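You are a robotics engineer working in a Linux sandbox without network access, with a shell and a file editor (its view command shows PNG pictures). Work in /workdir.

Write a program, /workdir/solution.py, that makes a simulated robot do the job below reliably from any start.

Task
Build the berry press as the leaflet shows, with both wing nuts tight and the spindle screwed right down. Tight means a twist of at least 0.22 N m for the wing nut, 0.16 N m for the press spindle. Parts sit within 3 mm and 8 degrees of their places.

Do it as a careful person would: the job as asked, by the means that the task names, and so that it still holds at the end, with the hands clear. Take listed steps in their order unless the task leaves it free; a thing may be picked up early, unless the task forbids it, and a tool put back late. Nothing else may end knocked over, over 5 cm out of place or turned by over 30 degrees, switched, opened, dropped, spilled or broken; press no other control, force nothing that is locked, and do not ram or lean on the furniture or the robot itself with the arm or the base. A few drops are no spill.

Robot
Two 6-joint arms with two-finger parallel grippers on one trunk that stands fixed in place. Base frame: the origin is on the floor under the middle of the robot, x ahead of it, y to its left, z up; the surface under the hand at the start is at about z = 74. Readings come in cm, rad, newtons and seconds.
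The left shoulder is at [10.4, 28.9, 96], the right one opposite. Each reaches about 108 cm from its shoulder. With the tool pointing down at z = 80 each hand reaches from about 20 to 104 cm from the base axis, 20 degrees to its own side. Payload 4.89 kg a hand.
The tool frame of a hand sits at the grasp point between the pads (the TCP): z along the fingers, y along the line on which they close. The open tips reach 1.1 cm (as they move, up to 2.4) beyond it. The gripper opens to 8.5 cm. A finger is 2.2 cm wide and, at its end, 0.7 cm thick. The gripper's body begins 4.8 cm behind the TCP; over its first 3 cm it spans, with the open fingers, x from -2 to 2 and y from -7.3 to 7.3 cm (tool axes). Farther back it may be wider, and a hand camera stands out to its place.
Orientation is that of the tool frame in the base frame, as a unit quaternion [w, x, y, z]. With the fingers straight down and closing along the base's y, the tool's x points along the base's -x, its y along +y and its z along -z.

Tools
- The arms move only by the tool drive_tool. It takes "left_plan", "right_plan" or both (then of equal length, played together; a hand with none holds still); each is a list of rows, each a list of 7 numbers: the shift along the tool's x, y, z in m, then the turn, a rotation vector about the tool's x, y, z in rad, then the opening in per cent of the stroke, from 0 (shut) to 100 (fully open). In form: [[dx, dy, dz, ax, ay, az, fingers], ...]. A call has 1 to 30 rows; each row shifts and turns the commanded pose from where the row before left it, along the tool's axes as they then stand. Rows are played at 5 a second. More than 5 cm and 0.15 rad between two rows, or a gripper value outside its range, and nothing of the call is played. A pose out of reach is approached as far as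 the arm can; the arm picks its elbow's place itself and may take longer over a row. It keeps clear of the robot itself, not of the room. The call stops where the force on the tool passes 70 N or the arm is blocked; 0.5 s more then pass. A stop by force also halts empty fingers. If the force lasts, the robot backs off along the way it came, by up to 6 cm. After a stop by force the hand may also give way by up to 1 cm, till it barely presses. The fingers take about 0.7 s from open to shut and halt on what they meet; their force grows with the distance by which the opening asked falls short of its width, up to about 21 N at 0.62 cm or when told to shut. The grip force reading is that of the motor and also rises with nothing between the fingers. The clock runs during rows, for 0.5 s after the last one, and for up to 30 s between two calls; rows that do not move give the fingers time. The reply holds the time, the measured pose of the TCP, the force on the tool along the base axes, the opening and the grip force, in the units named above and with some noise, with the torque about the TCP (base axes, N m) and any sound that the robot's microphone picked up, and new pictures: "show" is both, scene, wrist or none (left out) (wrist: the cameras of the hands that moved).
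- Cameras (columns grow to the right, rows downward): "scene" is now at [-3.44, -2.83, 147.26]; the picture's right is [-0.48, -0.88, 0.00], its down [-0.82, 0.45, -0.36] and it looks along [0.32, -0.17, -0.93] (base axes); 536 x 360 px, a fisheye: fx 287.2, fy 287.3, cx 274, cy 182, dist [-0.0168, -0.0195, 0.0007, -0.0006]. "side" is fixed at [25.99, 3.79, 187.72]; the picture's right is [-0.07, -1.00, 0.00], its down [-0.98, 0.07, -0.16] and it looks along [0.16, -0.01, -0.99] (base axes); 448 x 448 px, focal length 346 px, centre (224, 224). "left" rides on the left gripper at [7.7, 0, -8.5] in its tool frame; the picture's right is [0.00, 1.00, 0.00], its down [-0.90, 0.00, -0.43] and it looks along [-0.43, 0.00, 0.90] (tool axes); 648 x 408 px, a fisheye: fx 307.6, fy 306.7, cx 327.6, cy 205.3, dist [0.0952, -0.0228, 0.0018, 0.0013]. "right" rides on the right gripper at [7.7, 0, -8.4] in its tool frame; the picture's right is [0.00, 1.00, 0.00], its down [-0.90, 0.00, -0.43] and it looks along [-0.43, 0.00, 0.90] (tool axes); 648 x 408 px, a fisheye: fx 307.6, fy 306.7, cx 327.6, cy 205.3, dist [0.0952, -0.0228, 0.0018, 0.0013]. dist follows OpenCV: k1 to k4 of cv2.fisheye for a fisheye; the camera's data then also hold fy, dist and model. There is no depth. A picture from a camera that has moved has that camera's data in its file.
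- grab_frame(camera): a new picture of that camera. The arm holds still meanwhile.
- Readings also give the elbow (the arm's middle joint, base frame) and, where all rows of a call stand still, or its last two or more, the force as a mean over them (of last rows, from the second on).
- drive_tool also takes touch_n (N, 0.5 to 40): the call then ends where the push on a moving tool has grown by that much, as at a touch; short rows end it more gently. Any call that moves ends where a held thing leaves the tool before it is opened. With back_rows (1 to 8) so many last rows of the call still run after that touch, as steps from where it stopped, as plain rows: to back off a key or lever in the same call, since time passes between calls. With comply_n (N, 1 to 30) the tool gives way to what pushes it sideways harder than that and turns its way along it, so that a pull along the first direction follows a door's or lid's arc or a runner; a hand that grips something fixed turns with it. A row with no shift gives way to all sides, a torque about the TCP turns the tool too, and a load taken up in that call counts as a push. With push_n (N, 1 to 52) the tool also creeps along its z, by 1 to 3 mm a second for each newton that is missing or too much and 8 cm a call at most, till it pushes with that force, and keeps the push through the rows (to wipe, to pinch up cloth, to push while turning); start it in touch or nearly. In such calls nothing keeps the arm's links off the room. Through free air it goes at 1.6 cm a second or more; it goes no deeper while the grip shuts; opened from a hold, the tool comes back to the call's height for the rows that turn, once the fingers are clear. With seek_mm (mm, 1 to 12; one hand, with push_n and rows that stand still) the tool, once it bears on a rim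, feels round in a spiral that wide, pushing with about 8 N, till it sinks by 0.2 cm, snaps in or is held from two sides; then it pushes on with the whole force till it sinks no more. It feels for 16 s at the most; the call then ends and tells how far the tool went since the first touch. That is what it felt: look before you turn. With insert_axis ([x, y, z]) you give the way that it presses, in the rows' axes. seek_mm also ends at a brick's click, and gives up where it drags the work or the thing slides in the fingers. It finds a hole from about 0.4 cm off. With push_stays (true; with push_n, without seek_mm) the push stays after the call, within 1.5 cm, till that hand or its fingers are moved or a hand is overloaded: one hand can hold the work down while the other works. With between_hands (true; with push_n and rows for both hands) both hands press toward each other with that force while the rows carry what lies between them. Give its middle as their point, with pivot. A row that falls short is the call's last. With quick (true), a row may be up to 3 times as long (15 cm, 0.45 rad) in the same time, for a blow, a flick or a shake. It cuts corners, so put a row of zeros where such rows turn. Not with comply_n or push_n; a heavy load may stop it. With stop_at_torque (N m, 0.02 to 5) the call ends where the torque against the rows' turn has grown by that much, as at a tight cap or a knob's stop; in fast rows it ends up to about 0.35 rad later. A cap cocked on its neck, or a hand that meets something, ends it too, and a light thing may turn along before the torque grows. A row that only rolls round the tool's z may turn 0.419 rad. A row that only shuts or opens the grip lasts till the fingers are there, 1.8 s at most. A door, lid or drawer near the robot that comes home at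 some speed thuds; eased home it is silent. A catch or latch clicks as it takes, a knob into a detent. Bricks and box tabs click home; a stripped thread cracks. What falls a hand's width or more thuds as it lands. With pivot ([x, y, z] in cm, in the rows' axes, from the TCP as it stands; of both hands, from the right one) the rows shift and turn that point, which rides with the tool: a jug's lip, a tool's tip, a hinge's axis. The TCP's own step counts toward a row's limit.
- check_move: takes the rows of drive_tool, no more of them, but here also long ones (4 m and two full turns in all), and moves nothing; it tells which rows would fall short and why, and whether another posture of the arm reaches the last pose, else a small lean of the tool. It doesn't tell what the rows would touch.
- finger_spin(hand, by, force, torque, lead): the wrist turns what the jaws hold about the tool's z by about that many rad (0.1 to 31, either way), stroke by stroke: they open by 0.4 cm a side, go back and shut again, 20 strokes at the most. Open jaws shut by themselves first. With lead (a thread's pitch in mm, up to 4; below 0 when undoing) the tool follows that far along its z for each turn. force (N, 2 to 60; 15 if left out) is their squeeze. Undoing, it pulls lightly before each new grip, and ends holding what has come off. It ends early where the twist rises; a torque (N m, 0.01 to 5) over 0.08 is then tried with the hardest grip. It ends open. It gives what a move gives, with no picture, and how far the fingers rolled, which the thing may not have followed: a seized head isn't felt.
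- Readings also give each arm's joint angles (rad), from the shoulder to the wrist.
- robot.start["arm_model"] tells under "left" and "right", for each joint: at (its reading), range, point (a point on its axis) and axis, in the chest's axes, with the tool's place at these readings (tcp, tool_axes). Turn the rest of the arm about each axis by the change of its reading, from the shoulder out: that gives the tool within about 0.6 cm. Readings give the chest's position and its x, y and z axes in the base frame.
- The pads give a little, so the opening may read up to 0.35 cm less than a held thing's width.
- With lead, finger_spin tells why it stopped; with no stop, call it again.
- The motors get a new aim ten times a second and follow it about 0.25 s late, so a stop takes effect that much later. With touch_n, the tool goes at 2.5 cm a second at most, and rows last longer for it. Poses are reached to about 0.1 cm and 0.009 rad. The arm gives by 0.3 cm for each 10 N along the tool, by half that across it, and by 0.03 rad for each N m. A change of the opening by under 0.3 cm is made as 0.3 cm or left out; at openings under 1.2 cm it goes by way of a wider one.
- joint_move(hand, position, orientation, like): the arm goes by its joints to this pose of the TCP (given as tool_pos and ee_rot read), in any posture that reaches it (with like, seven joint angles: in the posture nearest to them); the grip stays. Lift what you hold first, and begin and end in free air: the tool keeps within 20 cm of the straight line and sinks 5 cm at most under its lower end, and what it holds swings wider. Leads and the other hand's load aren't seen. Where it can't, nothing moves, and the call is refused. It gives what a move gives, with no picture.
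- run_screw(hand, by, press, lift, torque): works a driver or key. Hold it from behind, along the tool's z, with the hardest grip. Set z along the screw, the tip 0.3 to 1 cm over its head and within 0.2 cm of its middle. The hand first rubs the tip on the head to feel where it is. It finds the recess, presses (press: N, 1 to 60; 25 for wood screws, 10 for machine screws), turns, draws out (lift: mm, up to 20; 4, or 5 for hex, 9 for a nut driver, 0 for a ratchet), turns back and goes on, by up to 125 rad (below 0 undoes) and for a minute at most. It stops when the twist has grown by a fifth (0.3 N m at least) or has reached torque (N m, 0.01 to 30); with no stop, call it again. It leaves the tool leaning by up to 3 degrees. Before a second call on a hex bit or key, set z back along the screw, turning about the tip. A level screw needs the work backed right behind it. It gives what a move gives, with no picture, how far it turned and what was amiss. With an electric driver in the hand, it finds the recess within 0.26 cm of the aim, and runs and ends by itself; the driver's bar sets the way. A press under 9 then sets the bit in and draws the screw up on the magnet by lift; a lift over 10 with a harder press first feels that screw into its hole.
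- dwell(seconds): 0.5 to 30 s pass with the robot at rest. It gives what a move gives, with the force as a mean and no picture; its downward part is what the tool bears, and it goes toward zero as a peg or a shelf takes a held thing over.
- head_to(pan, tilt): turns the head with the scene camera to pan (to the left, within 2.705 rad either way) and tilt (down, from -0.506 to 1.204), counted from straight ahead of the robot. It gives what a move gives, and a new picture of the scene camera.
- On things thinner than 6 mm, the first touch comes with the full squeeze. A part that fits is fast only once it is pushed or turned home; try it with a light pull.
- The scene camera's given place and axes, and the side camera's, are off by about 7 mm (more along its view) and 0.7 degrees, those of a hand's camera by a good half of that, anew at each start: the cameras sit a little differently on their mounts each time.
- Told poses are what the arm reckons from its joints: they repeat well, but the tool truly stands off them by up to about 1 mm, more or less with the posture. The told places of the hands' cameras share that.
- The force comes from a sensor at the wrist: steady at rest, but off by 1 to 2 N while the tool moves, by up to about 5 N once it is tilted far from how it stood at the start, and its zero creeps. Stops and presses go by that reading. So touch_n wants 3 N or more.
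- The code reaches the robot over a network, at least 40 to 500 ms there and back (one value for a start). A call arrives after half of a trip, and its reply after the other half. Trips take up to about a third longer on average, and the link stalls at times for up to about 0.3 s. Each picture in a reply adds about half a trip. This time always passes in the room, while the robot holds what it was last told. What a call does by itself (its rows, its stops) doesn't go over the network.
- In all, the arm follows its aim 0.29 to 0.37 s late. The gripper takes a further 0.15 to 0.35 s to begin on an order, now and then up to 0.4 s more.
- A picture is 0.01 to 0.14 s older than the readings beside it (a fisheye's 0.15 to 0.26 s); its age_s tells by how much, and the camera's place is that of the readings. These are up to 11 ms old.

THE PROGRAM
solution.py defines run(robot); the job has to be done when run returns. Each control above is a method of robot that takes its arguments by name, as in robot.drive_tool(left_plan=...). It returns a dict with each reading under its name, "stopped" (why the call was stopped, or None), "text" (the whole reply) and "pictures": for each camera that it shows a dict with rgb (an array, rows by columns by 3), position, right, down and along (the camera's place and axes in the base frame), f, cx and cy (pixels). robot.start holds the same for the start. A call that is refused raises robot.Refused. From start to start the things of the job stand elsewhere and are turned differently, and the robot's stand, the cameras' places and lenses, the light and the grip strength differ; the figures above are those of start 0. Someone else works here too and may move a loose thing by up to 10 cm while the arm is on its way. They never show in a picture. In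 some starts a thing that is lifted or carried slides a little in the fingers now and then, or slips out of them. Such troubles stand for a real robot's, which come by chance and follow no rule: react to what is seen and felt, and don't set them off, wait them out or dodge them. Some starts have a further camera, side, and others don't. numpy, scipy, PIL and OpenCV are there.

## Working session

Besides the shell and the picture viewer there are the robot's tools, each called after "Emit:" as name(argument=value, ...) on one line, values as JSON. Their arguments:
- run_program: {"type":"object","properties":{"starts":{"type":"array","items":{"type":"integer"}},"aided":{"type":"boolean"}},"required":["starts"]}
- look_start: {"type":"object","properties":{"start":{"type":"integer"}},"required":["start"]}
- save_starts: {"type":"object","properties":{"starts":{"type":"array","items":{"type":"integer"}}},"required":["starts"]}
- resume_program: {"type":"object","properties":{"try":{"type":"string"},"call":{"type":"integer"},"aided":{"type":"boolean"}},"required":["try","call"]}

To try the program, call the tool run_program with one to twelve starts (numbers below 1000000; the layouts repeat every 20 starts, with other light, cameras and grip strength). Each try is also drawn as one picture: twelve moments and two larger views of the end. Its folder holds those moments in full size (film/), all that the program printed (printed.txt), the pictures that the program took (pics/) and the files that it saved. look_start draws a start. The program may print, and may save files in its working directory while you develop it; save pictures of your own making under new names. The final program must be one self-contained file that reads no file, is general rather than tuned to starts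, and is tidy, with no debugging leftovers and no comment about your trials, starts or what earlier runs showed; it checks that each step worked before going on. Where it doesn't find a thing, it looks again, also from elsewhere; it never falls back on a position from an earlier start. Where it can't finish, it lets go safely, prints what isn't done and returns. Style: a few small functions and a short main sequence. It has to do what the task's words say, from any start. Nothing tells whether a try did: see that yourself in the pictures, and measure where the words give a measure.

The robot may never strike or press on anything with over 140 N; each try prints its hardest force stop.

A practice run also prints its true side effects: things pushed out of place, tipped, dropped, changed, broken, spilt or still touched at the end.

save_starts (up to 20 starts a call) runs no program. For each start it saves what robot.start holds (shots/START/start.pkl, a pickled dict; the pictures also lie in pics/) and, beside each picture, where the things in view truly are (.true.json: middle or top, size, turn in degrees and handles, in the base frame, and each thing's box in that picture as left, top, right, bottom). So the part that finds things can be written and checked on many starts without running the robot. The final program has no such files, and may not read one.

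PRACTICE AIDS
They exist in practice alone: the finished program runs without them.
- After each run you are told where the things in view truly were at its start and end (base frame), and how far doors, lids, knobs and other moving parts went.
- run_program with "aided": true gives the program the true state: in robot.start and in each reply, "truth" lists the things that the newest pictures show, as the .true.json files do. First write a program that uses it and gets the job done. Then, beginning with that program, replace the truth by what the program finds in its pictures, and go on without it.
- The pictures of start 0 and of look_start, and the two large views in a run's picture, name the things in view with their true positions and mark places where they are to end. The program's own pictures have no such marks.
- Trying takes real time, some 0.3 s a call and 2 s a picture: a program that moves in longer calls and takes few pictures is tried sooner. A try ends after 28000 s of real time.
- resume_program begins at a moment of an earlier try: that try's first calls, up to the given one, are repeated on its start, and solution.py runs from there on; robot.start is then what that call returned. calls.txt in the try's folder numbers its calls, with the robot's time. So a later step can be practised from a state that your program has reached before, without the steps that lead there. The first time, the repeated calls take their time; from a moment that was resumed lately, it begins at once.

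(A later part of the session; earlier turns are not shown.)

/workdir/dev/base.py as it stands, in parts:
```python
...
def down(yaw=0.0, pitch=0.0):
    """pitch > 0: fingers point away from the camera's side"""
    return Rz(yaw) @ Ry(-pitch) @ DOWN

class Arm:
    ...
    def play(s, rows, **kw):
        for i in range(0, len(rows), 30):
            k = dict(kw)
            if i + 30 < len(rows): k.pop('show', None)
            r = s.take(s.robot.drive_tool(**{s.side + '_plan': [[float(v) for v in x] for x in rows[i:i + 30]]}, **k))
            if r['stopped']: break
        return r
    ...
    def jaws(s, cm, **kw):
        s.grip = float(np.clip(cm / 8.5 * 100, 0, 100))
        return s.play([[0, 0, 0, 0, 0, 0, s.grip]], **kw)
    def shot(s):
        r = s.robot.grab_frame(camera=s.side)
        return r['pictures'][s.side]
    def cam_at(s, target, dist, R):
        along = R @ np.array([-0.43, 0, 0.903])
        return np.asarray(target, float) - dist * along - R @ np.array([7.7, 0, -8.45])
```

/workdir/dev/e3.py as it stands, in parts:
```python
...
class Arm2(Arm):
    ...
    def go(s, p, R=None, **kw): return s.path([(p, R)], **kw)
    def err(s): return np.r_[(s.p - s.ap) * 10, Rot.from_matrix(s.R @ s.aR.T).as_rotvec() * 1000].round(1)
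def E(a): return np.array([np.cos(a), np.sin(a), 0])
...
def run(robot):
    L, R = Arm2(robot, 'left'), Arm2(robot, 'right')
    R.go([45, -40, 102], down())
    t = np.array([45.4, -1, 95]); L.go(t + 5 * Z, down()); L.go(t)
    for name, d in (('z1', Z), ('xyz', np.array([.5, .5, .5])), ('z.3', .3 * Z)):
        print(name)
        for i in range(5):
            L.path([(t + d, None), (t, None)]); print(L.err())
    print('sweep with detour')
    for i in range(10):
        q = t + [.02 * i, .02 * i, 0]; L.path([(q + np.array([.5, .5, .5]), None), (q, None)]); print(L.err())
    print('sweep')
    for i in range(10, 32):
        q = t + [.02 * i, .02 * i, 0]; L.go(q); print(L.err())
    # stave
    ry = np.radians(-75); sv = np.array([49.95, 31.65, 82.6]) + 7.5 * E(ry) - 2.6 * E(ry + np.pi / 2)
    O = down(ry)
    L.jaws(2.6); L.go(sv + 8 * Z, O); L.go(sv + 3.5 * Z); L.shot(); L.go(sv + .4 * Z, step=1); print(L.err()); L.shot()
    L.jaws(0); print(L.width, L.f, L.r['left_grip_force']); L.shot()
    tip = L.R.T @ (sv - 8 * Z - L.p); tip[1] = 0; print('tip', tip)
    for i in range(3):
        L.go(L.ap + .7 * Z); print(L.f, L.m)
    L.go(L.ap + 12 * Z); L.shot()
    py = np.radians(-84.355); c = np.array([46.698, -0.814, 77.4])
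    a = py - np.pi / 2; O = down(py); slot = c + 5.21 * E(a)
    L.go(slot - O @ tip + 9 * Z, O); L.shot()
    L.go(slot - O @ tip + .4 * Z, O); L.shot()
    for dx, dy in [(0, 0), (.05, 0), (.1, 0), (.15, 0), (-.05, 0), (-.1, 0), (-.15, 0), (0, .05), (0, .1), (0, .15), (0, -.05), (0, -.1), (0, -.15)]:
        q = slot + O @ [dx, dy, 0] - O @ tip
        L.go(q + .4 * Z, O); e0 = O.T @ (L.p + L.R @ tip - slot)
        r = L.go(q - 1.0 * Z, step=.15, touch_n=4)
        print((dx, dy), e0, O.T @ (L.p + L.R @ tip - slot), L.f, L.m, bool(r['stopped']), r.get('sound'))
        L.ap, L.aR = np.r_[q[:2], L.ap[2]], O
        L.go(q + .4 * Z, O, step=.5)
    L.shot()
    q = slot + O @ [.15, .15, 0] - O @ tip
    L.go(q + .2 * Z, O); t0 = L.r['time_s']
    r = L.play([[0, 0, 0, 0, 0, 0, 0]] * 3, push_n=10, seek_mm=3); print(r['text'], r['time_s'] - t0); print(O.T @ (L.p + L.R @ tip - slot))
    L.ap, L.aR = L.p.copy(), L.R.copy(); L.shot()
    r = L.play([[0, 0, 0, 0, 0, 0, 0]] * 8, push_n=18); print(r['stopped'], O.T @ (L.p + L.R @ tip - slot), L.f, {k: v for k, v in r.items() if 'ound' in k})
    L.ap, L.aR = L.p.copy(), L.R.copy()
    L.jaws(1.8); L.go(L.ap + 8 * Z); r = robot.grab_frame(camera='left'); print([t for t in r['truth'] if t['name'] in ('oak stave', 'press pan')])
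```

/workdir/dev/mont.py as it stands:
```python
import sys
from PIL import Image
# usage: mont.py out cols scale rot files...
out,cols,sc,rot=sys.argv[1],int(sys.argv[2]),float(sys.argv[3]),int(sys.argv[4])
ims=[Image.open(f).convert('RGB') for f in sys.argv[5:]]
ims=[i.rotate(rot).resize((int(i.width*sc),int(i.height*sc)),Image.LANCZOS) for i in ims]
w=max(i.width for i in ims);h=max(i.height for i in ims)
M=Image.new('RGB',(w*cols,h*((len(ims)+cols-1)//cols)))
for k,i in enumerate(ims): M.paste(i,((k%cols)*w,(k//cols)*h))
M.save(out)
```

```bash
cd /workdir; D=$(ls -d runs/* | tail -1); cat $D/printed.txt | grep -v -e '^right' -e '^chest' | cut -c1-600;  F=($(ls $D/pics/*.png | grep -v 000_)); python3 dev/mont.py dev/a.png 3 1 180 ${F[@]}
```

```text
z1
[-0.1  0.4 -0.1  0.   0.   0. ]
[-0.2  0.4 -0.2  0.   0.   0. ]
[-0.2  0.3 -0.1  0.   0.   0. ]
[-0.3  0.3 -0.4  0.   0.   0. ]
[ 0.   0.1 -0.2  0.   0.   0. ]
xyz
[-0.1 -0.1 -0.5  0.   0.   0. ]
[-0.3  0.3 -0.2  0.   0.   0. ]
[-0.5  0.  -0.6  0.   0.   0. ]
[-0.2  0.2 -0.3  0.   0.   0. ]
[-0.3 -0.3 -0.7  0.   0.   0. ]
z.3
[-0.2 -0.3 -0.3  0.   0.   0. ]
[-0.2 -0.3 -0.5  0.   0.   0. ]
[-0.2 -0.3 -0.6  0.   0.   0. ]
[-0.3 -0.3 -0.2  0.   0.   0. ]
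[-0.5 -0.5 -0.2  0.   0.   0. ]
sweep with detour
[-0.3  0.  -0.6  0.   0.   0. ]
[-0.2  0.2 -0.8  0.   0.   0. ]
[-0.6 -0.5 -0.5  0.   0.   0. ]
[-0.2  0.5 -0.8  0.   0.   0. ]
[ 0.1  0.  -0.3  0.   0.   0. ]
[ 0.   0.3 -0.6  0.   0.   0. ]
[-0.5 -0.2  0.   0.   0.   0. ]
[ 0.4 -0.1 -0.6  0.   0.   0. ]
[ 0.4  0.2 -0.8  0.   0.   0. ]
[ 0.  -0.5 -1.1  0.   0.   0. ]
sweep
[-0.1 -0.4 -0.9  0.   0.   0. ]
[-0.3 -0.6 -0.9  0.   0.   0. ]
[ 0.1  0.1 -0.7  0.   0.   0. ]
[-0.1 -0.2 -0.8  0.   0.   0. ]
[-0.3 -0.4 -0.8  0.   0.   0. ]
[ 0.1  0.3 -0.8  0.   0.   0. ]
[-0.2  0.1 -0.9  0.   0.   0. ]
[-0.4 -0.1 -0.9  0.   0.   0. ]
[-0.6 -0.3 -0.9  0.   0.   0. ]
[ 0.3  0.  -0.8  0.   0.   0. ]
[ 0.1 -0.2 -0.8  0.   0.   0. ]
[-0.1 -0.4 -0.8  0.   0.   0. ]
[-0.3 -0.6 -0.8  0.   0.   0. ]
[ 0.3  0.  -0.7  0.   0.   0. ]
[ 0.1 -0.2 -0.8  0.   0.   0. ]
[-0.1 -0.4 -0.8  0.   0.   0. ]
[ 0.2  0.3 -0.7  0.   0.   0. ]
[ 0.   0.1 -0.7  0.   0.   0. ]
[-0.2 -0.1 -0.7  0.   0.   0. ]
[-0.3 -0.3 -0.7  0.   0.   0. ]
[-0.2  0.6 -0.7  0.   0.   0. ]
[-0.4  0.4 -0.7  0.   0.   0. ]
[ 0.1  0.3  0.2  0.4 -2.8  2. ]
0.8 [-0.3  0.2  0.8] 21.0
tip [-0.021  0.     8.42 ]
[-0.5  0.2 -0.1] [-0.04 -0.06 -0.01]
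[-0.3  0.2 -0.1] [-0.04 -0.06 -0.02]
[-0.8 -0.3  0. ] [ 0.04 -0.13 -0.03]
(0, 0) [-0.015 -0.014 -0.39 ] [-0.034 -0.026  0.14 ] [-0.1 -0.6  0.8] [ 0.02 -0.08  0.  ] True None
(0.05, 0) [ 0.068  0.054 -0.41 ] [0.027 0.031 0.11 ] [-0.2 -0.4  0.9] [ 0.02 -0.08  0.  ] True None
(0.1, 0) [ 0.04   0.042 -0.37 ] [ 0.044 -0.037  0.1  ] [-0.1 -0.2  0.7] [-0.01 -0.07  0.01] True None
(0.15, 0) [ 0.151  0.032 -0.37 ] [0.129 0.011 0.09 ] [-0.1 -0.1  0.3] [-0.03 -0.05 -0.01] True None
(-0.05, 0) [-0.084 -0.031 -0.43 ] [-0.084 -0.031  0.17 ] [-0.1 -0.4  0.7] [ 0.05 -0.05 -0.01] True None
(-0.1, 0) [-0.084 -0.031 -0.41 ] [-0.128 -0.034  0.16 ] [-0.6 -0.9  0.5] [ 0.08 -0.15  0.  ] True None
(-0.15, 0) [-0.125 -0.025 -0.38 ] [-0.105 -0.023  0.18 ] [-0.4 -0.3  0.4] [-0.01 -0.13 -0.01] True None
(0, 0.05) [-0.032  0.055 -0.39 ] [-0.056  0.053  0.16 ] [-0.4 -0.2  0.4] [-0.04 -0.12  0.  ] True None
(0, 0.1) [ 0.013  0.109 -0.4  ] [ 0.018  0.046 -0.07 ] [-1.2 -0.5  0.2] [ 0.05 -0.11 -0.01] True None
(0, 0.15) [ 0.015  0.089 -0.41 ] [-0.053  0.163 -0.16 ] [-0.3 -0.3 -0.1] [ 0.04 -0.04  0.  ] True None
(0, -0.05) [-0.017 -0.095 -0.39 ] [-0.034 -0.044  0.15 ] [ 0.1 -0.3  1. ] [ 0.02 -0.09  0.01] True None
(0, -0.1) [-0.011 -0.054 -0.37 ] [ 0.021 -0.071 -0.05 ] [-0.5 -0.3 -0.1] [ 0.04 -0.11 -0.01] True None
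(0, -0.15) [-0.018 -0.185 -0.46 ] [-0.009 -0.174 -0.16 ] [-0.2 -0.1  0.7] [ 0.01 -0.1  -0.01] True None
time_s: 150.6
left_tool_pos: [41.72, -1.19, 85.25]
left_ee_rot: [-0.003, 0.658, 0.753, -0.005]
left_ft_force: [-3.1, -4.3, 9.6]
left_mean force: [-1.27, -1.93, 7.72]
left_moment: [-0.16, 0.17, -0.02]
left_gripper_width: 0.8
left_grip_force: 21.0
left_joint angles: [0.634, 0.368, 0.0, 1.932, 2.295, 1.562, -0.803]
left_elbow: [17.92, 32.39, 135.59]
left joints allow a turn about the tool's z of: [2.094, -3.84]
the left tool went since the first touch: [0.09, -0.01, -0.64]
head pan, tilt: [-0.503, 1.201] 17.5
[0.074 0.124 0.569]
None [-0.024  0.125  0.749] [-4.2 -4.9 16.8] {}
[{'name': 'press pan', 'centre': [45.4, -1.0, 81.6], 'size': [23.6, 19.5, 15.2], 'yaw': -84.0, 'tilt': 0, 'foot_top_z': [74.0, 89.2]}, {'name': 'oak stave', 'centre': [45.5, 38.2, 78.6], 'size': [3.6, 0.8, 8.0], 'yaw': -75.0, 'tilt': 0, 'foot_top_z': [74.6, 82.6]}, {'name': 'oak stave', 'centre': [46.8, 33.4, 78.6], 'size': [3.6, 0.8, 8.0], 'yaw': -75.0, 'tilt': 0, 'foot_top_z': [74.6, 82.6]}, {'name': 'oak stave', 'centre': [48.1, 28.6, 78.6], 'size': [3.6, 0.8, 8.0], 'yaw': -75.0, 'tilt': 0, 'foot_top_z': [74.6, 82.6]}, {'name': 'oak stave', 'centre': [43.2, -4.2, 77.8], 'size': [3.6, 0.8, 8
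```

View /workdir/dev/a.png

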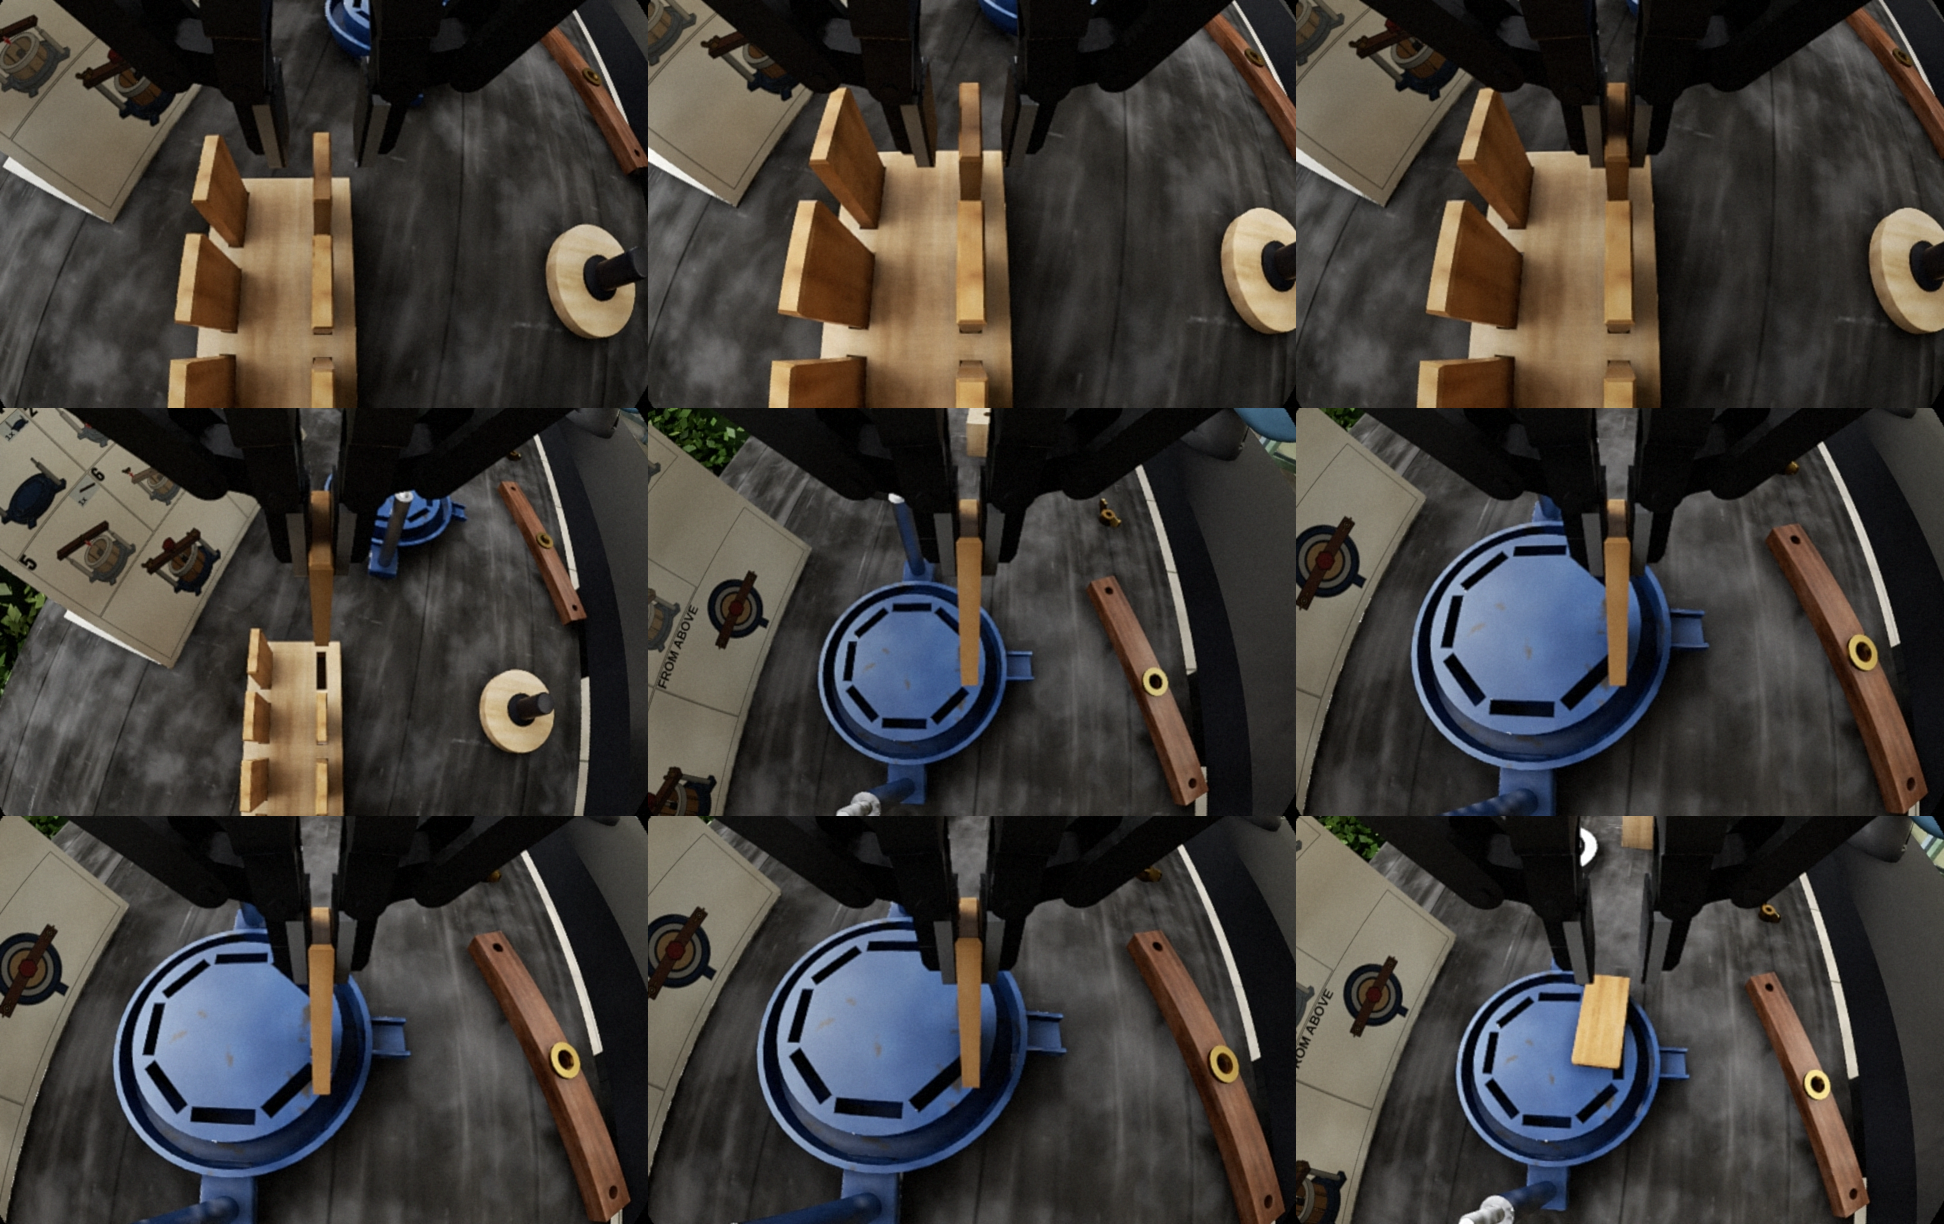

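```bash
cd /workdir; python3 - <<'E'
s=open('dev/e3.py').read()
i=s.index("    t = np.array([45.4, -1, 95])"); j=s.index("    # stave")
s=s[:i]+s[j:]
s=s.replace("L.go(L.ap + 12 * Z); L.shot()","L.go(L.ap + 16 * Z); L.shot()").replace("L.go(slot - O @ tip + 9 * Z, O); L.shot()","L.go(slot - O @ tip + 15 * Z, O); L.shot()")
s=s.replace("print(r['text'], r['time_s'] - t0)","print(r['stopped'], r.get('the left tool went since the first touch'), L.f, r['time_s'] - t0)")
s=s.replace("print([t for t in r['truth'] if t['name'] in ('oak stave', 'press pan')])","print([t for t in r['truth'] if t['name'] in ('oak stave', 'press pan') and t['centre'][1] < 12])")
s=s.replace("L.go(sv + 3.5 * Z); L.shot();","").replace("print(L.err()); L.shot()","print(L.err())")
open('dev/e3.py','w').write(s)
E
cat dev/base.py dev/e3.py > solution.py
```

```text
(no output)
```

Emit:
run_program(starts=[0], aided=true)

```text
start 0: the program ran to its end; ended at 99 s after 62 calls; force stops 0; side effects: none; picture: runs/005_start0/film.png
truly, at the start (base frame, cm): press pan middle [45.4, -1.0, 81.6], turned -84.0 degrees; pressing plate middle [28.0, 23.0, 76.8], turned -179.0 degrees; oak stave middle [45.5, 38.2, 78.6], turned -75.0 degrees; oak stave middle [46.8, 33.4, 78.6], turned -75.0 degrees; oak stave middle [48.1, 28.6, 78.6], turned -75.0 degrees; oak stave middle [49.4, 23.7, 78.6], turned -75.0 degrees; oak stave middle [50.5, 39.6, 78.6], turned -75.0 degrees; oak stave middle [51.8, 34.7, 78.6], turned -75.0 degrees; oak stave middle [53.1, 29.9, 78.6], turned -75.0 degrees; oak stave middle [54.4, 25.1, 78.6], turned -75.0 degrees; steel hoop middle [54.2, -29.4, 74.9], turned -101.0 degrees; press beam middle [23.7, -1.0, 75.1], turned 112.0 degrees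; wing nut middle [25.6, -22.4, 75.1], turned -66.0 degrees; wing nut middle [33.9, -30.0, 75.1], turned -133.0 degrees; press spindle middle [27.4, -44.9, 75.6], turned -175.0 degrees; press leaflet middle [73.0, 6.0, 87.3], turned -94.0 degrees
truly, at the end (base frame, cm): press pan middle [45.4, -1.0, 81.6], turned -84.0 degrees; pressing plate middle [28.0, 23.0, 76.8], turned -179.0 degrees; oak stave middle [45.5, 38.2, 78.6], turned -75.0 degrees; oak stave middle [46.8, 33.4, 78.6], turned -75.0 degrees; oak stave middle [48.1, 28.6, 78.6], turned -75.0 degrees; oak stave middle [41.5, -1.4, 79.4], turned -84.0 degrees; oak stave middle [50.5, 39.6, 78.6], turned -75.0 degrees; oak stave middle [51.8, 34.7, 78.6], turned -75.0 degrees; oak stave middle [53.1, 29.9, 78.6], turned -75.0 degrees; oak stave middle [54.4, 25.1, 78.6], turned -75.0 degrees; steel hoop middle [54.2, -29.4, 74.9], turned -101.0 degrees; press beam middle [23.7, -1.0, 75.1], turned 112.0 degrees; wing nut middle [25.6, -22.4, 75.1], turned -66.0 degrees; wing nut middle [33.9, -30.0, 75.1], turned -133.0 degrees; press spindle middle [27.4, -44.9, 75.6], turned -175.0 degrees; spindle block middle [42.0, -36.0, 76.8], turned -90.0 degrees
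[ 0.4 -0.4 -0.1 -1.2 -1.6 -0.8]
0.8 [0.1 0.1 1. ] 20.9
tip [0.076 0.    8.39 ]
[-0.3 -0.3 -0.1] [ 0.03 -0.06 -0.01]
[-0.4  0.4 -0.2] [-0.06 -0.06 -0.01]
[-0.3  0.2 -0.8] [-0.02 -0.06 -0.01]
(0, 0) [-0.043  0.024 -0.41 ] [-0.041  0.004  1.03 ] [-0.6 -0.2  0.3] [ 0.03 -0.1   0.02] False None
(0.05, 0) [-0.05  -0.007 -0.35 ] [0.036 0.032 0.99 ] [-0.8 -0.5  0.6] [ 0.03 -0.12  0.01] False None
(0.1, 0) [ 0.017  0.02  -0.37 ] [0.028 0.011 1.01 ] [-0.4 -0.3  0.1] [ 0.03 -0.06  0.  ] False None
(0.15, 0) [ 0.065  0.045 -0.44 ] [0.066 0.035 1.01 ] [-0.6 -0.2  0.5] [ 0.02 -0.11  0.01] False None
(-0.05, 0) [-0.117  0.057 -0.41 ] [-0.054  0.033  1.01 ] [-0.6  1.   0.8] [ 0.11 -0.07  0.  ] False None
(-0.1, 0) [-0.186  0.04  -0.43 ] [-0.187  0.05  -0.   ] [ 0.  -0.2  0.6] [ 0.03 -0.04  0.01] True None
(-0.15, 0) [-0.175  0.031 -0.4  ] [-0.207  0.058 -0.02 ] [-0.3  0.   0.3] [-0.02 -0.08  0.  ] True None
(0, 0.05) [-0.052  0.013 -0.41 ] [-0.038  0.075  1.04 ] [-0.6  0.2  0.6] [ 0.01 -0.09  0.  ] False None
(0, 0.1) [-0.068  0.072 -0.41 ] [-0.059  0.082  0.99 ] [-0.9 -0.1  0. ] [ 0.02 -0.1   0.  ] False None
(0, 0.15) [-0.051  0.204 -0.38 ] [-0.06   0.193 -0.01 ] [-0.7 -0.4  0.5] [ 0.02 -0.15  0.01] True None
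(0, -0.05) [-0.017 -0.034 -0.41 ] [-0.02  -0.004  1.   ] [-0.3  0.7  0.4] [-0.11 -0.08  0.01] False None
(0, -0.1) [-0.009 -0.023 -0.35 ] [-0.038 -0.026  1.02 ] [-0.5  0.   0.3] [-0.02 -0.1   0.  ] False None
(0, -0.15) [-0.009 -0.123 -0.44 ] [-0.052 -0.088  1.01 ] [0.  0.3 0.8] [-0.05 -0.13  0.01] False None
stopped in row 3 (left hand): it sank and bears again, or is held from two sides; the commanded pose is now the measured one [-0.21, -0.18, -2.06] [-0.5  0.5  1. ] 6.200000000000003
[-0.115  0.009  2.06 ]
None [-0.159  0.055  2.29 ] [-3.   2.8 17.5] {}
[{'name': 'press pan', 'centre': [45.4, -1.0, 81.6], 'size': [23.6, 19.5, 15.2], 'yaw': -84.0, 'tilt': 0, 'foot_top_z': [74.0, 89.2]}, {'name': 'oak stave', 'centre': [41.5, -1.4, 79.4], 'size': [3.6, 0.8, 8.0], 'yaw': -84.0, 'tilt': 0, 'foot_top_z': [75.4, 83.4]}]
```

```bash
cd /workdir; D=$(ls -d runs/* | tail -1); cat $D/printed.txt | cut -c1-600;  F=($(ls $D/pics/*.png | grep -v 000_)); python3 dev/mont.py dev/a.png 3 1 180 ${F[@]:1:6}
```

```text
[ 0.4 -0.4 -0.1 -1.2 -1.6 -0.8]
0.8 [0.1 0.1 1. ] 20.9
tip [0.076 0.    8.39 ]
[-0.3 -0.3 -0.1] [ 0.03 -0.06 -0.01]
[-0.4  0.4 -0.2] [-0.06 -0.06 -0.01]
[-0.3  0.2 -0.8] [-0.02 -0.06 -0.01]
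(0, 0) [-0.043  0.024 -0.41 ] [-0.041  0.004  1.03 ] [-0.6 -0.2  0.3] [ 0.03 -0.1   0.02] False None
(0.05, 0) [-0.05  -0.007 -0.35 ] [0.036 0.032 0.99 ] [-0.8 -0.5  0.6] [ 0.03 -0.12  0.01] False None
(0.1, 0) [ 0.017  0.02  -0.37 ] [0.028 0.011 1.01 ] [-0.4 -0.3  0.1] [ 0.03 -0.06  0.  ] False None
(0.15, 0) [ 0.065  0.045 -0.44 ] [0.066 0.035 1.01 ] [-0.6 -0.2  0.5] [ 0.02 -0.11  0.01] False None
(-0.05, 0) [-0.117  0.057 -0.41 ] [-0.054  0.033  1.01 ] [-0.6  1.   0.8] [ 0.11 -0.07  0.  ] False None
(-0.1, 0) [-0.186  0.04  -0.43 ] [-0.187  0.05  -0.   ] [ 0.  -0.2  0.6] [ 0.03 -0.04  0.01] True None
(-0.15, 0) [-0.175  0.031 -0.4  ] [-0.207  0.058 -0.02 ] [-0.3  0.   0.3] [-0.02 -0.08  0.  ] True None
(0, 0.05) [-0.052  0.013 -0.41 ] [-0.038  0.075  1.04 ] [-0.6  0.2  0.6] [ 0.01 -0.09  0.  ] False None
(0, 0.1) [-0.068  0.072 -0.41 ] [-0.059  0.082  0.99 ] [-0.9 -0.1  0. ] [ 0.02 -0.1   0.  ] False None
(0, 0.15) [-0.051  0.204 -0.38 ] [-0.06   0.193 -0.01 ] [-0.7 -0.4  0.5] [ 0.02 -0.15  0.01] True None
(0, -0.05) [-0.017 -0.034 -0.41 ] [-0.02  -0.004  1.   ] [-0.3  0.7  0.4] [-0.11 -0.08  0.01] False None
(0, -0.1) [-0.009 -0.023 -0.35 ] [-0.038 -0.026  1.02 ] [-0.5  0.   0.3] [-0.02 -0.1   0.  ] False None
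(0, -0.15) [-0.009 -0.123 -0.44 ] [-0.052 -0.088  1.01 ] [0.  0.3 0.8] [-0.05 -0.13  0.01] False None
stopped in row 3 (left hand): it sank and bears again, or is held from two sides; the commanded pose is now the measured one [-0.21, -0.18, -2.06] [-0.5  0.5  1. ] 6.200000000000003
[-0.115  0.009  2.06 ]
None [-0.159  0.055  2.29 ] [-3.   2.8 17.5] {}
[{'name': 'press pan', 'centre': [45.4, -1.0, 81.6], 'size': [23.6, 19.5, 15.2], 'yaw': -84.0, 'tilt': 0, 'foot_top_z': [74.0, 89.2]}, {'name': 'oak stave', 'centre': [41.5, -1.4, 79.4], 'size': [3.6, 0.8, 8.0], 'yaw': -84.0, 'tilt': 0, 'foot_top_z': [75.4, 83.4]}]
```

View /workdir/dev/a.png

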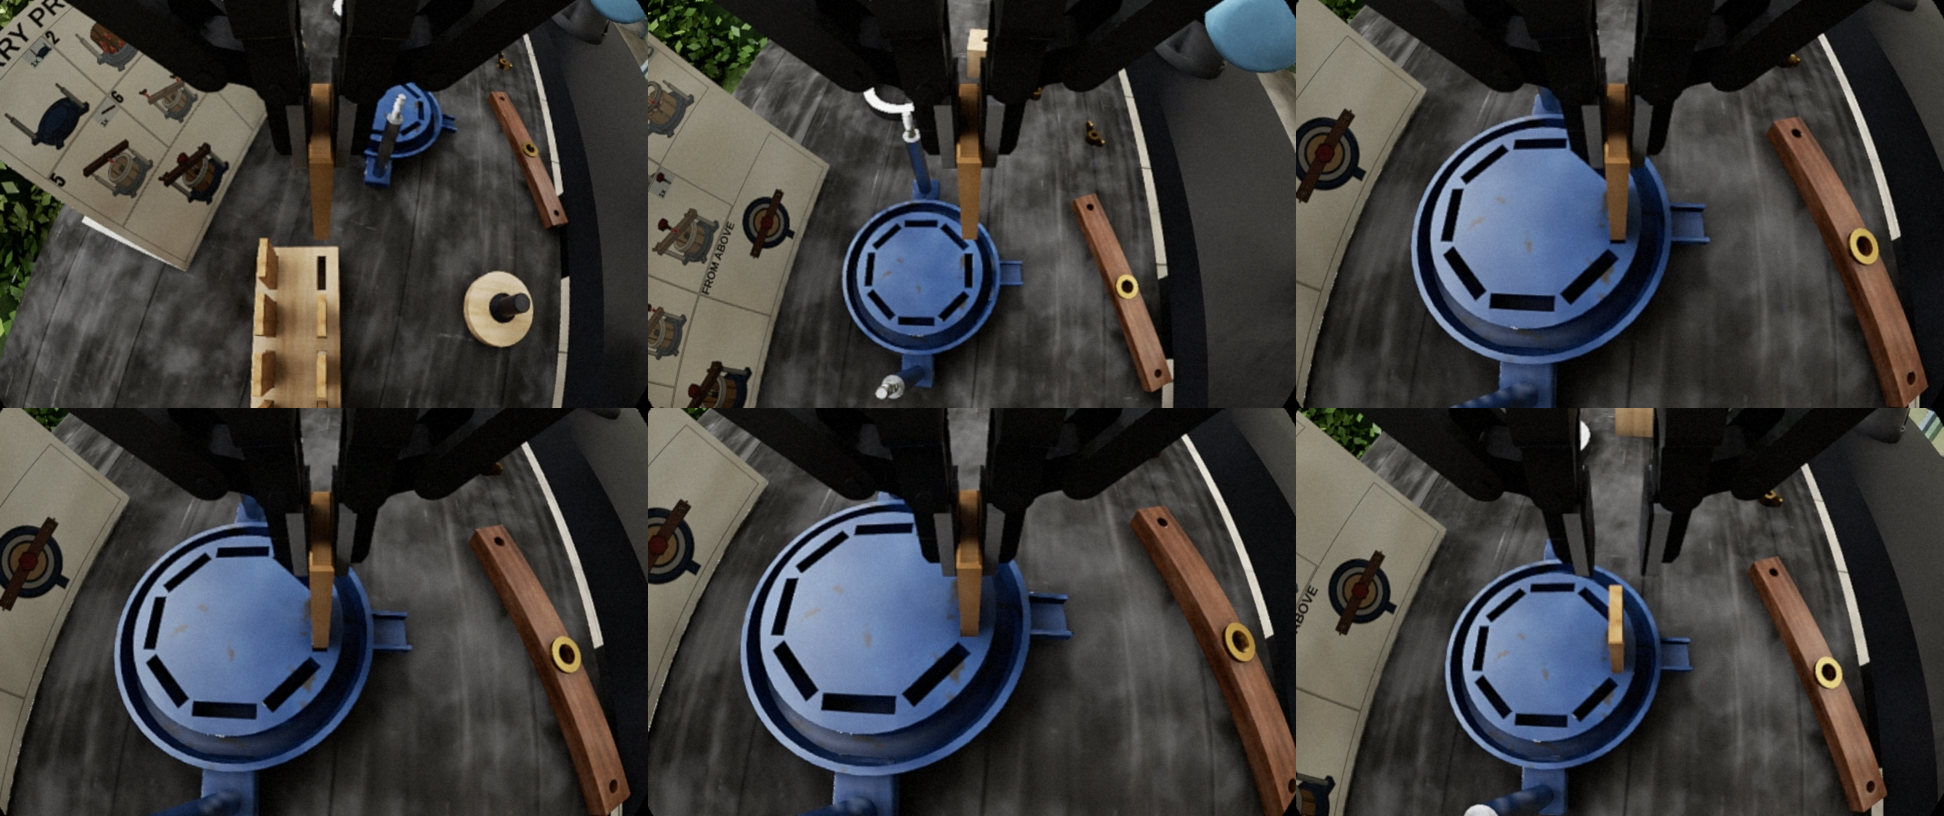

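```bash
cd /workdir; python3 - <<'E'
s=open('dev/e3.py').read()
open('dev/base2.py','w').write(open('dev/base.py').read()+s[:s.index('def run')]+'''
def truth(robot, cam, *names):
    r = robot.grab_frame(camera=cam)
    for t in r['truth']:
        if t['name'] in names: print('   T', t['name'], t['centre'], t['yaw'], t['tilt'], t['foot_top_z'])
def insert(A, tip, mouth, O, depth, seek=3, push=8):
    q = mouth - O @ tip
    A.go(q + .4 * Z, O)
    r = A.go(q - (depth + .3) * Z, step=.2, touch_n=4)
    d = mouth[2] - (A.p + A.R @ tip)[2]; print(' depth', round(d, 2), A.f, bool(r['stopped']))
    if d < depth - .25:
        r = A.play([[0, 0, 0, 0, 0, 0, A.grip]] * 3, push_n=push, seek_mm=seek, insert_axis=[float(v) for v in O.T @ -Z]); A.ap, A.aR = A.p.copy(), A.R.copy()
        print(' seek', r['stopped'], A.p + A.R @ tip - mouth, A.f)
PY = np.radians(-84.355); C = np.array([46.698, -0.814, 77.4])
''')
E
cat > dev/e4.py <<'E'
def run(robot):
    L, R = Arm2(robot, 'left'), Arm2(robot, 'right')
    R.go([45, -40, 102], down())
    ry = np.radians(-75)
    L.jaws(2.6)
    for k in range(8):
        sv = np.array([49.95, 31.65, 82.6]) + (7.5 - 5 * (k % 4)) * E(ry) + (2.6 if k > 3 else -2.6) * E(ry + np.pi / 2)
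        pit = {0: 0.5, 4: -0.5}.get(k, 0)
        O = down(ry, pit); g = sv - 1.3 * Z - 1.2 * O[:, 2]
        L.go(np.r_[g[:2], 99], O); L.go(g + 4 * Z); L.go(g, step=1); L.jaws(0)
        tip = L.R.T @ (sv - 8 * Z - L.p); tip[1] = 0
        L.go(g + 3 * Z, step=1); L.go(np.r_[g[:2], 100])
        a = PY + k * np.pi / 4; yaw = (a + np.pi / 2 + .6 + np.pi / 2) % np.pi - np.pi / 2 - .6
        O = down(yaw, pit); slot = C + 5.21 * E(a)
        L.go(slot - O @ tip + 15 * Z, O)
        if pit: L.go(slot - O @ tip + 1 * Z, O); L.shot()
        print(k, yaw, L.width); insert(L, tip, slot, O, 2.0)
        L.jaws(2.0); L.go(np.r_[L.ap[:2], 99]); L.jaws(2.6)
    truth(robot, 'left', 'oak stave', 'press pan')
    pl = np.array([28, 23, 74.]); O = down(0)
    L.jaws(4); L.go(pl + 25 * Z, O); L.go(pl + 10 * Z); L.go(pl + 5.8 * Z, step=1); L.jaws(0); print('plate', L.width)
    tip = L.R.T @ (pl - L.p); tip[1] = 0
    L.go(pl + 25 * Z); print(L.f); L.shot(); O = down(PY); L.go(C - O @ tip + 15 * Z, O); L.go(C - O @ tip + 7 * Z, O); L.shot()
    insert(L, tip, C + 6 * Z, O, 6.0)
    L.jaws(3.2); L.go(np.r_[L.ap[:2], 97]); truth(robot, 'left', 'pressing plate', 'press pan')
    O = down(-np.pi / 2, 1.2); L.go([50, 20, 104], down(-np.pi / 2)); L.go(L.cam_at([54, -29.4, 101], 24, O), O)
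    hp = np.array([54.2, -29.4, 75.8]); O = down(0)
    g = hp + [0, -5.55, 1.1]
    R.jaws(3.5); R.go(g + 15 * Z, O); R.go(g + 4 * Z); R.go(g, step=1); R.shot(); R.jaws(0); print('hoop rim', R.width, R.f); truth(robot, 'right', 'steel hoop')
    R.go(g + 3 * Z, step=1); truth(robot, 'right', 'steel hoop'); print(R.width, R.f, R.m)
    R.go(g + 25 * Z); truth(robot, 'left', 'steel hoop');  R.go(g + 34 * Z); truth(robot, 'left', 'steel hoop')
    R.go(g + 3 * Z); R.go(g, step=.3, touch_n=5); R.jaws(3.5); R.go(g + 6 * Z); truth(robot, 'right', 'steel hoop')
    R.jaws(5.5); R.go(hp + 6 * Z); R.go(hp + 1.1 * Z, step=1); R.jaws(8.5); print('inside', R.width, R.r['right_grip_force'], R.f, R.r['stopped']); truth(robot, 'right', 'steel hoop')
    R.go(hp + 5 * Z, step=1); print('inside', R.width, R.r['right_grip_force'], R.f, R.r['stopped']); truth(robot, 'right', 'steel hoop')
    R.go(hp + 1.1 * Z, step=.3, touch_n=5); R.jaws(5.5); R.go(hp + 10 * Z)
    L.go([50, 20, 104], down(-np.pi / 2)); L.go([45, 40, 102], down())
E
cat dev/base2.py dev/e4.py > solution.py
```

```text
(no output)
```

Emit:
run_program(starts=[0], aided=true)

```text
start 0: the program ran to its end; ended at 345 s after 156 calls; force stops 0; side effects: none; picture: runs/006_start0/film.png
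truly, at the start (base frame, cm): press pan middle [45.4, -1.0, 81.6], turned -84.0 degrees; pressing plate middle [28.0, 23.0, 76.8], turned -179.0 degrees; oak stave middle [45.5, 38.2, 78.6], turned -75.0 degrees; oak stave middle [46.8, 33.4, 78.6], turned -75.0 degrees; oak stave middle [48.1, 28.6, 78.6], turned -75.0 degrees; oak stave middle [49.4, 23.7, 78.6], turned -75.0 degrees; oak stave middle [50.5, 39.6, 78.6], turned -75.0 degrees; oak stave middle [51.8, 34.7, 78.6], turned -75.0 degrees; oak stave middle [53.1, 29.9, 78.6], turned -75.0 degrees; oak stave middle [54.4, 25.1, 78.6], turned -75.0 degrees; steel hoop middle [54.2, -29.4, 74.9], turned -101.0 degrees; press beam middle [23.7, -1.0, 75.1], turned 112.0 degrees; wing nut middle [25.6, -22.4, 75.1], turned -66.0 degrees; wing nut middle [33.9, -30.0, 75.1], turned -133.0 degrees; press spindle middle [27.4, -44.9, 75.6], turned -175.0 degrees; press leaflet middle [73.0, 6.0, 87.3], turned -94.0 degrees
truly, at the end (base frame, cm): press pan middle [45.4, -1.0, 81.6], turned -84.0 degrees; pressing plate middle [33.5, 28.6, 76.8], turned 180.0 degrees; oak stave middle [50.0, 3.2, 79.4], turned -39.0 degrees; oak stave middle [51.9, -0.3, 79.4], turned -84.0 degrees; oak stave middle [50.7, -4.1, 79.4], turned 51.0 degrees; oak stave middle [47.3, -5.9, 79.4], turned 6.0 degrees; oak stave middle [43.9, -5.7, 80.7], turned -37.0 degrees; oak stave middle [45.7, -0.7, 77.8], turned -79.0 degrees; oak stave middle [42.7, 2.4, 79.4], turned 51.0 degrees; oak stave middle [46.2, 4.4, 79.4], turned 6.0 degrees; steel hoop middle [54.2, -29.4, 74.9], turned -101.0 degrees; press beam middle [23.7, -1.0, 75.1], turned 112.0 degrees; wing nut middle [25.6, -22.4, 75.1], turned -66.0 degrees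; wing nut middle [33.9, -30.0, 75.1], turned -133.0 degrees; press spindle middle [27.4, -44.9, 75.6], turned -175.0 degrees; spindle block middle [42.0, -36.0, 76.8], turned -90.0 degrees
0 0.09852383627507966 0.8
 depth 1.98 [0.1 0.4 0.8] True
1 0.8839219996725279 0.8
 depth 1.75 [-0.1 -0.5  0.9] True
 seek None [-0.001 -0.001 -1.919] [3.1 2.4 6.2]
2 -1.472272490519817 0.8
 depth -0.11 [-0.2 -0.2  1.3] True
 seek stopped in row 3 (left hand): it sank and bears again, or is held from two sides; the commanded pose is now the measured one [ 0.066 -0.306 -1.8  ] [-0.8  0.4  0.6]
3 -0.6868743271223682 0.8
 depth 1.99 [-0.4 -0.2  0.7] True
4 0.09852383627507921 0.8
 depth 2.0 [-1.  -0.3  0.9] True
5 0.8839219996725275 0.8
 depth 1.3 [ 0.3 -0.3  0.8] True
 seek None [-0.048 -0.004 -1.449] [5.1 2.7 8.6]
6 -1.4722724905198175 0.8
 depth -0.01 [-0.7  0.2  1.4] True
 seek None [-0.34  -0.305 -0.051] [2.3 1.2 8.1]
7 -0.6868743271223691 0.8
 depth -0.01 [-0.4  0.1  0.1] True
 seek None [-0.078  0.055 -0.357] [0.8 3.  6.3]
   T press pan [45.4, -1.0, 81.6] -84.0 0 [74.0, 89.2]
   T oak stave [50.0, 3.2, 79.4] -39.0 0 [75.4, 83.4]
   T oak stave [51.9, -0.3, 79.4] -84.0 0 [75.4, 83.4]
   T oak stave [50.7, -4.1, 79.4] 51.0 0 [75.4, 83.4]
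   T oak stave [47.3, -5.9, 79.4] 6.0 2 [75.4, 83.4]
   T oak stave [43.9, -5.7, 80.7] -37.0 21 [76.3, 85.1]
   T oak stave [45.7, -0.7, 77.8] -79.0 90 [77.4, 78.2]
   T oak stave [42.7, 2.4, 79.4] 51.0 0 [75.4, 83.4]
   T oak stave [46.2, 4.4, 79.4] 6.0 0 [75.4, 83.4]
plate 0.0
[-0.6  0.2 -0.1]
 depth 6.7 [-0.6  0.1  0.4] False
   T press pan [45.4, -1.0, 81.6] -84.0 0 [74.0, 89.2]
   T pressing plate [33.5, 28.6, 76.8] 180.0 0 [74.0, 79.6]
hoop rim 1.48 [-0.2  0.3  0.3]
   T steel hoop [54.2, -29.4, 74.9] -101.0 0 [74.0, 75.8]
   T steel hoop [54.2, -29.3, 77.9] -101.0 0 [77.0, 78.8]
1.48 [ 0.2  0.6 -3.8] [-0.26  0.03 -0.02]
   T steel hoop [54.1, -29.4, 100.0] -101.0 0 [99.0, 100.9]
   T steel hoop [54.2, -29.3, 109.0] -101.0 0 [108.0, 109.9]
   T steel hoop [54.2, -29.3, 74.9] -101.0 0 [74.0, 75.8]
inside 8.52 0.2 [0.2 1.6 1.3] None
   T steel hoop [54.2, -29.4, 74.9] -101.0 0 [74.0, 75.8]
inside 8.52 0.1 [-0.3 -0.3 -0.5] None
   T steel hoop [54.2, -29.4, 74.9] -101.0 0 [74.0, 75.8]
```

```bash
cd /workdir; D=$(ls -d runs/* | tail -1); cat $D/printed.txt | cut -c1-300 | head -32;  F=($(ls $D/pics/*.png | grep -v 000_)); python3 dev/mont.py dev/a.png 3 0.9 180 ${F[@]}
```

```text
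0 0.09852383627507966 0.8
 depth 1.98 [0.1 0.4 0.8] True
1 0.8839219996725279 0.8
 depth 1.75 [-0.1 -0.5  0.9] True
 seek None [-0.001 -0.001 -1.919] [3.1 2.4 6.2]
2 -1.472272490519817 0.8
 depth -0.11 [-0.2 -0.2  1.3] True
 seek stopped in row 3 (left hand): it sank and bears again, or is held from two sides; the commanded pose is now the measured one [ 0.066 -0.306 -1.8  ] [-0.8  0.4  0.6]
3 -0.6868743271223682 0.8
 depth 1.99 [-0.4 -0.2  0.7] True
4 0.09852383627507921 0.8
 depth 2.0 [-1.  -0.3  0.9] True
5 0.8839219996725275 0.8
 depth 1.3 [ 0.3 -0.3  0.8] True
 seek None [-0.048 -0.004 -1.449] [5.1 2.7 8.6]
6 -1.4722724905198175 0.8
 depth -0.01 [-0.7  0.2  1.4] True
 seek None [-0.34  -0.305 -0.051] [2.3 1.2 8.1]
7 -0.6868743271223691 0.8
 depth -0.01 [-0.4  0.1  0.1] True
 seek None [-0.078  0.055 -0.357] [0.8 3.  6.3]
   T press pan [45.4, -1.0, 81.6] -84.0 0 [74.0, 89.2]
   T oak stave [50.0, 3.2, 79.4] -39.0 0 [75.4, 83.4]
   T oak stave [51.9, -0.3, 79.4] -84.0 0 [75.4, 83.4]
   T oak stave [50.7, -4.1, 79.4] 51.0 0 [75.4, 83.4]
   T oak stave [47.3, -5.9, 79.4] 6.0 2 [75.4, 83.4]
   T oak stave [43.9, -5.7, 80.7] -37.0 21 [76.3, 85.1]
   T oak stave [45.7, -0.7, 77.8] -79.0 90 [77.4, 78.2]
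   T oak stave [42.7, 2.4, 79.4] 51.0 0 [75.4, 83.4]
   T oak stave [46.2, 4.4, 79.4] 6.0 0 [75.4, 83.4]
plate 0.0
[-0.6  0.2 -0.1]
```

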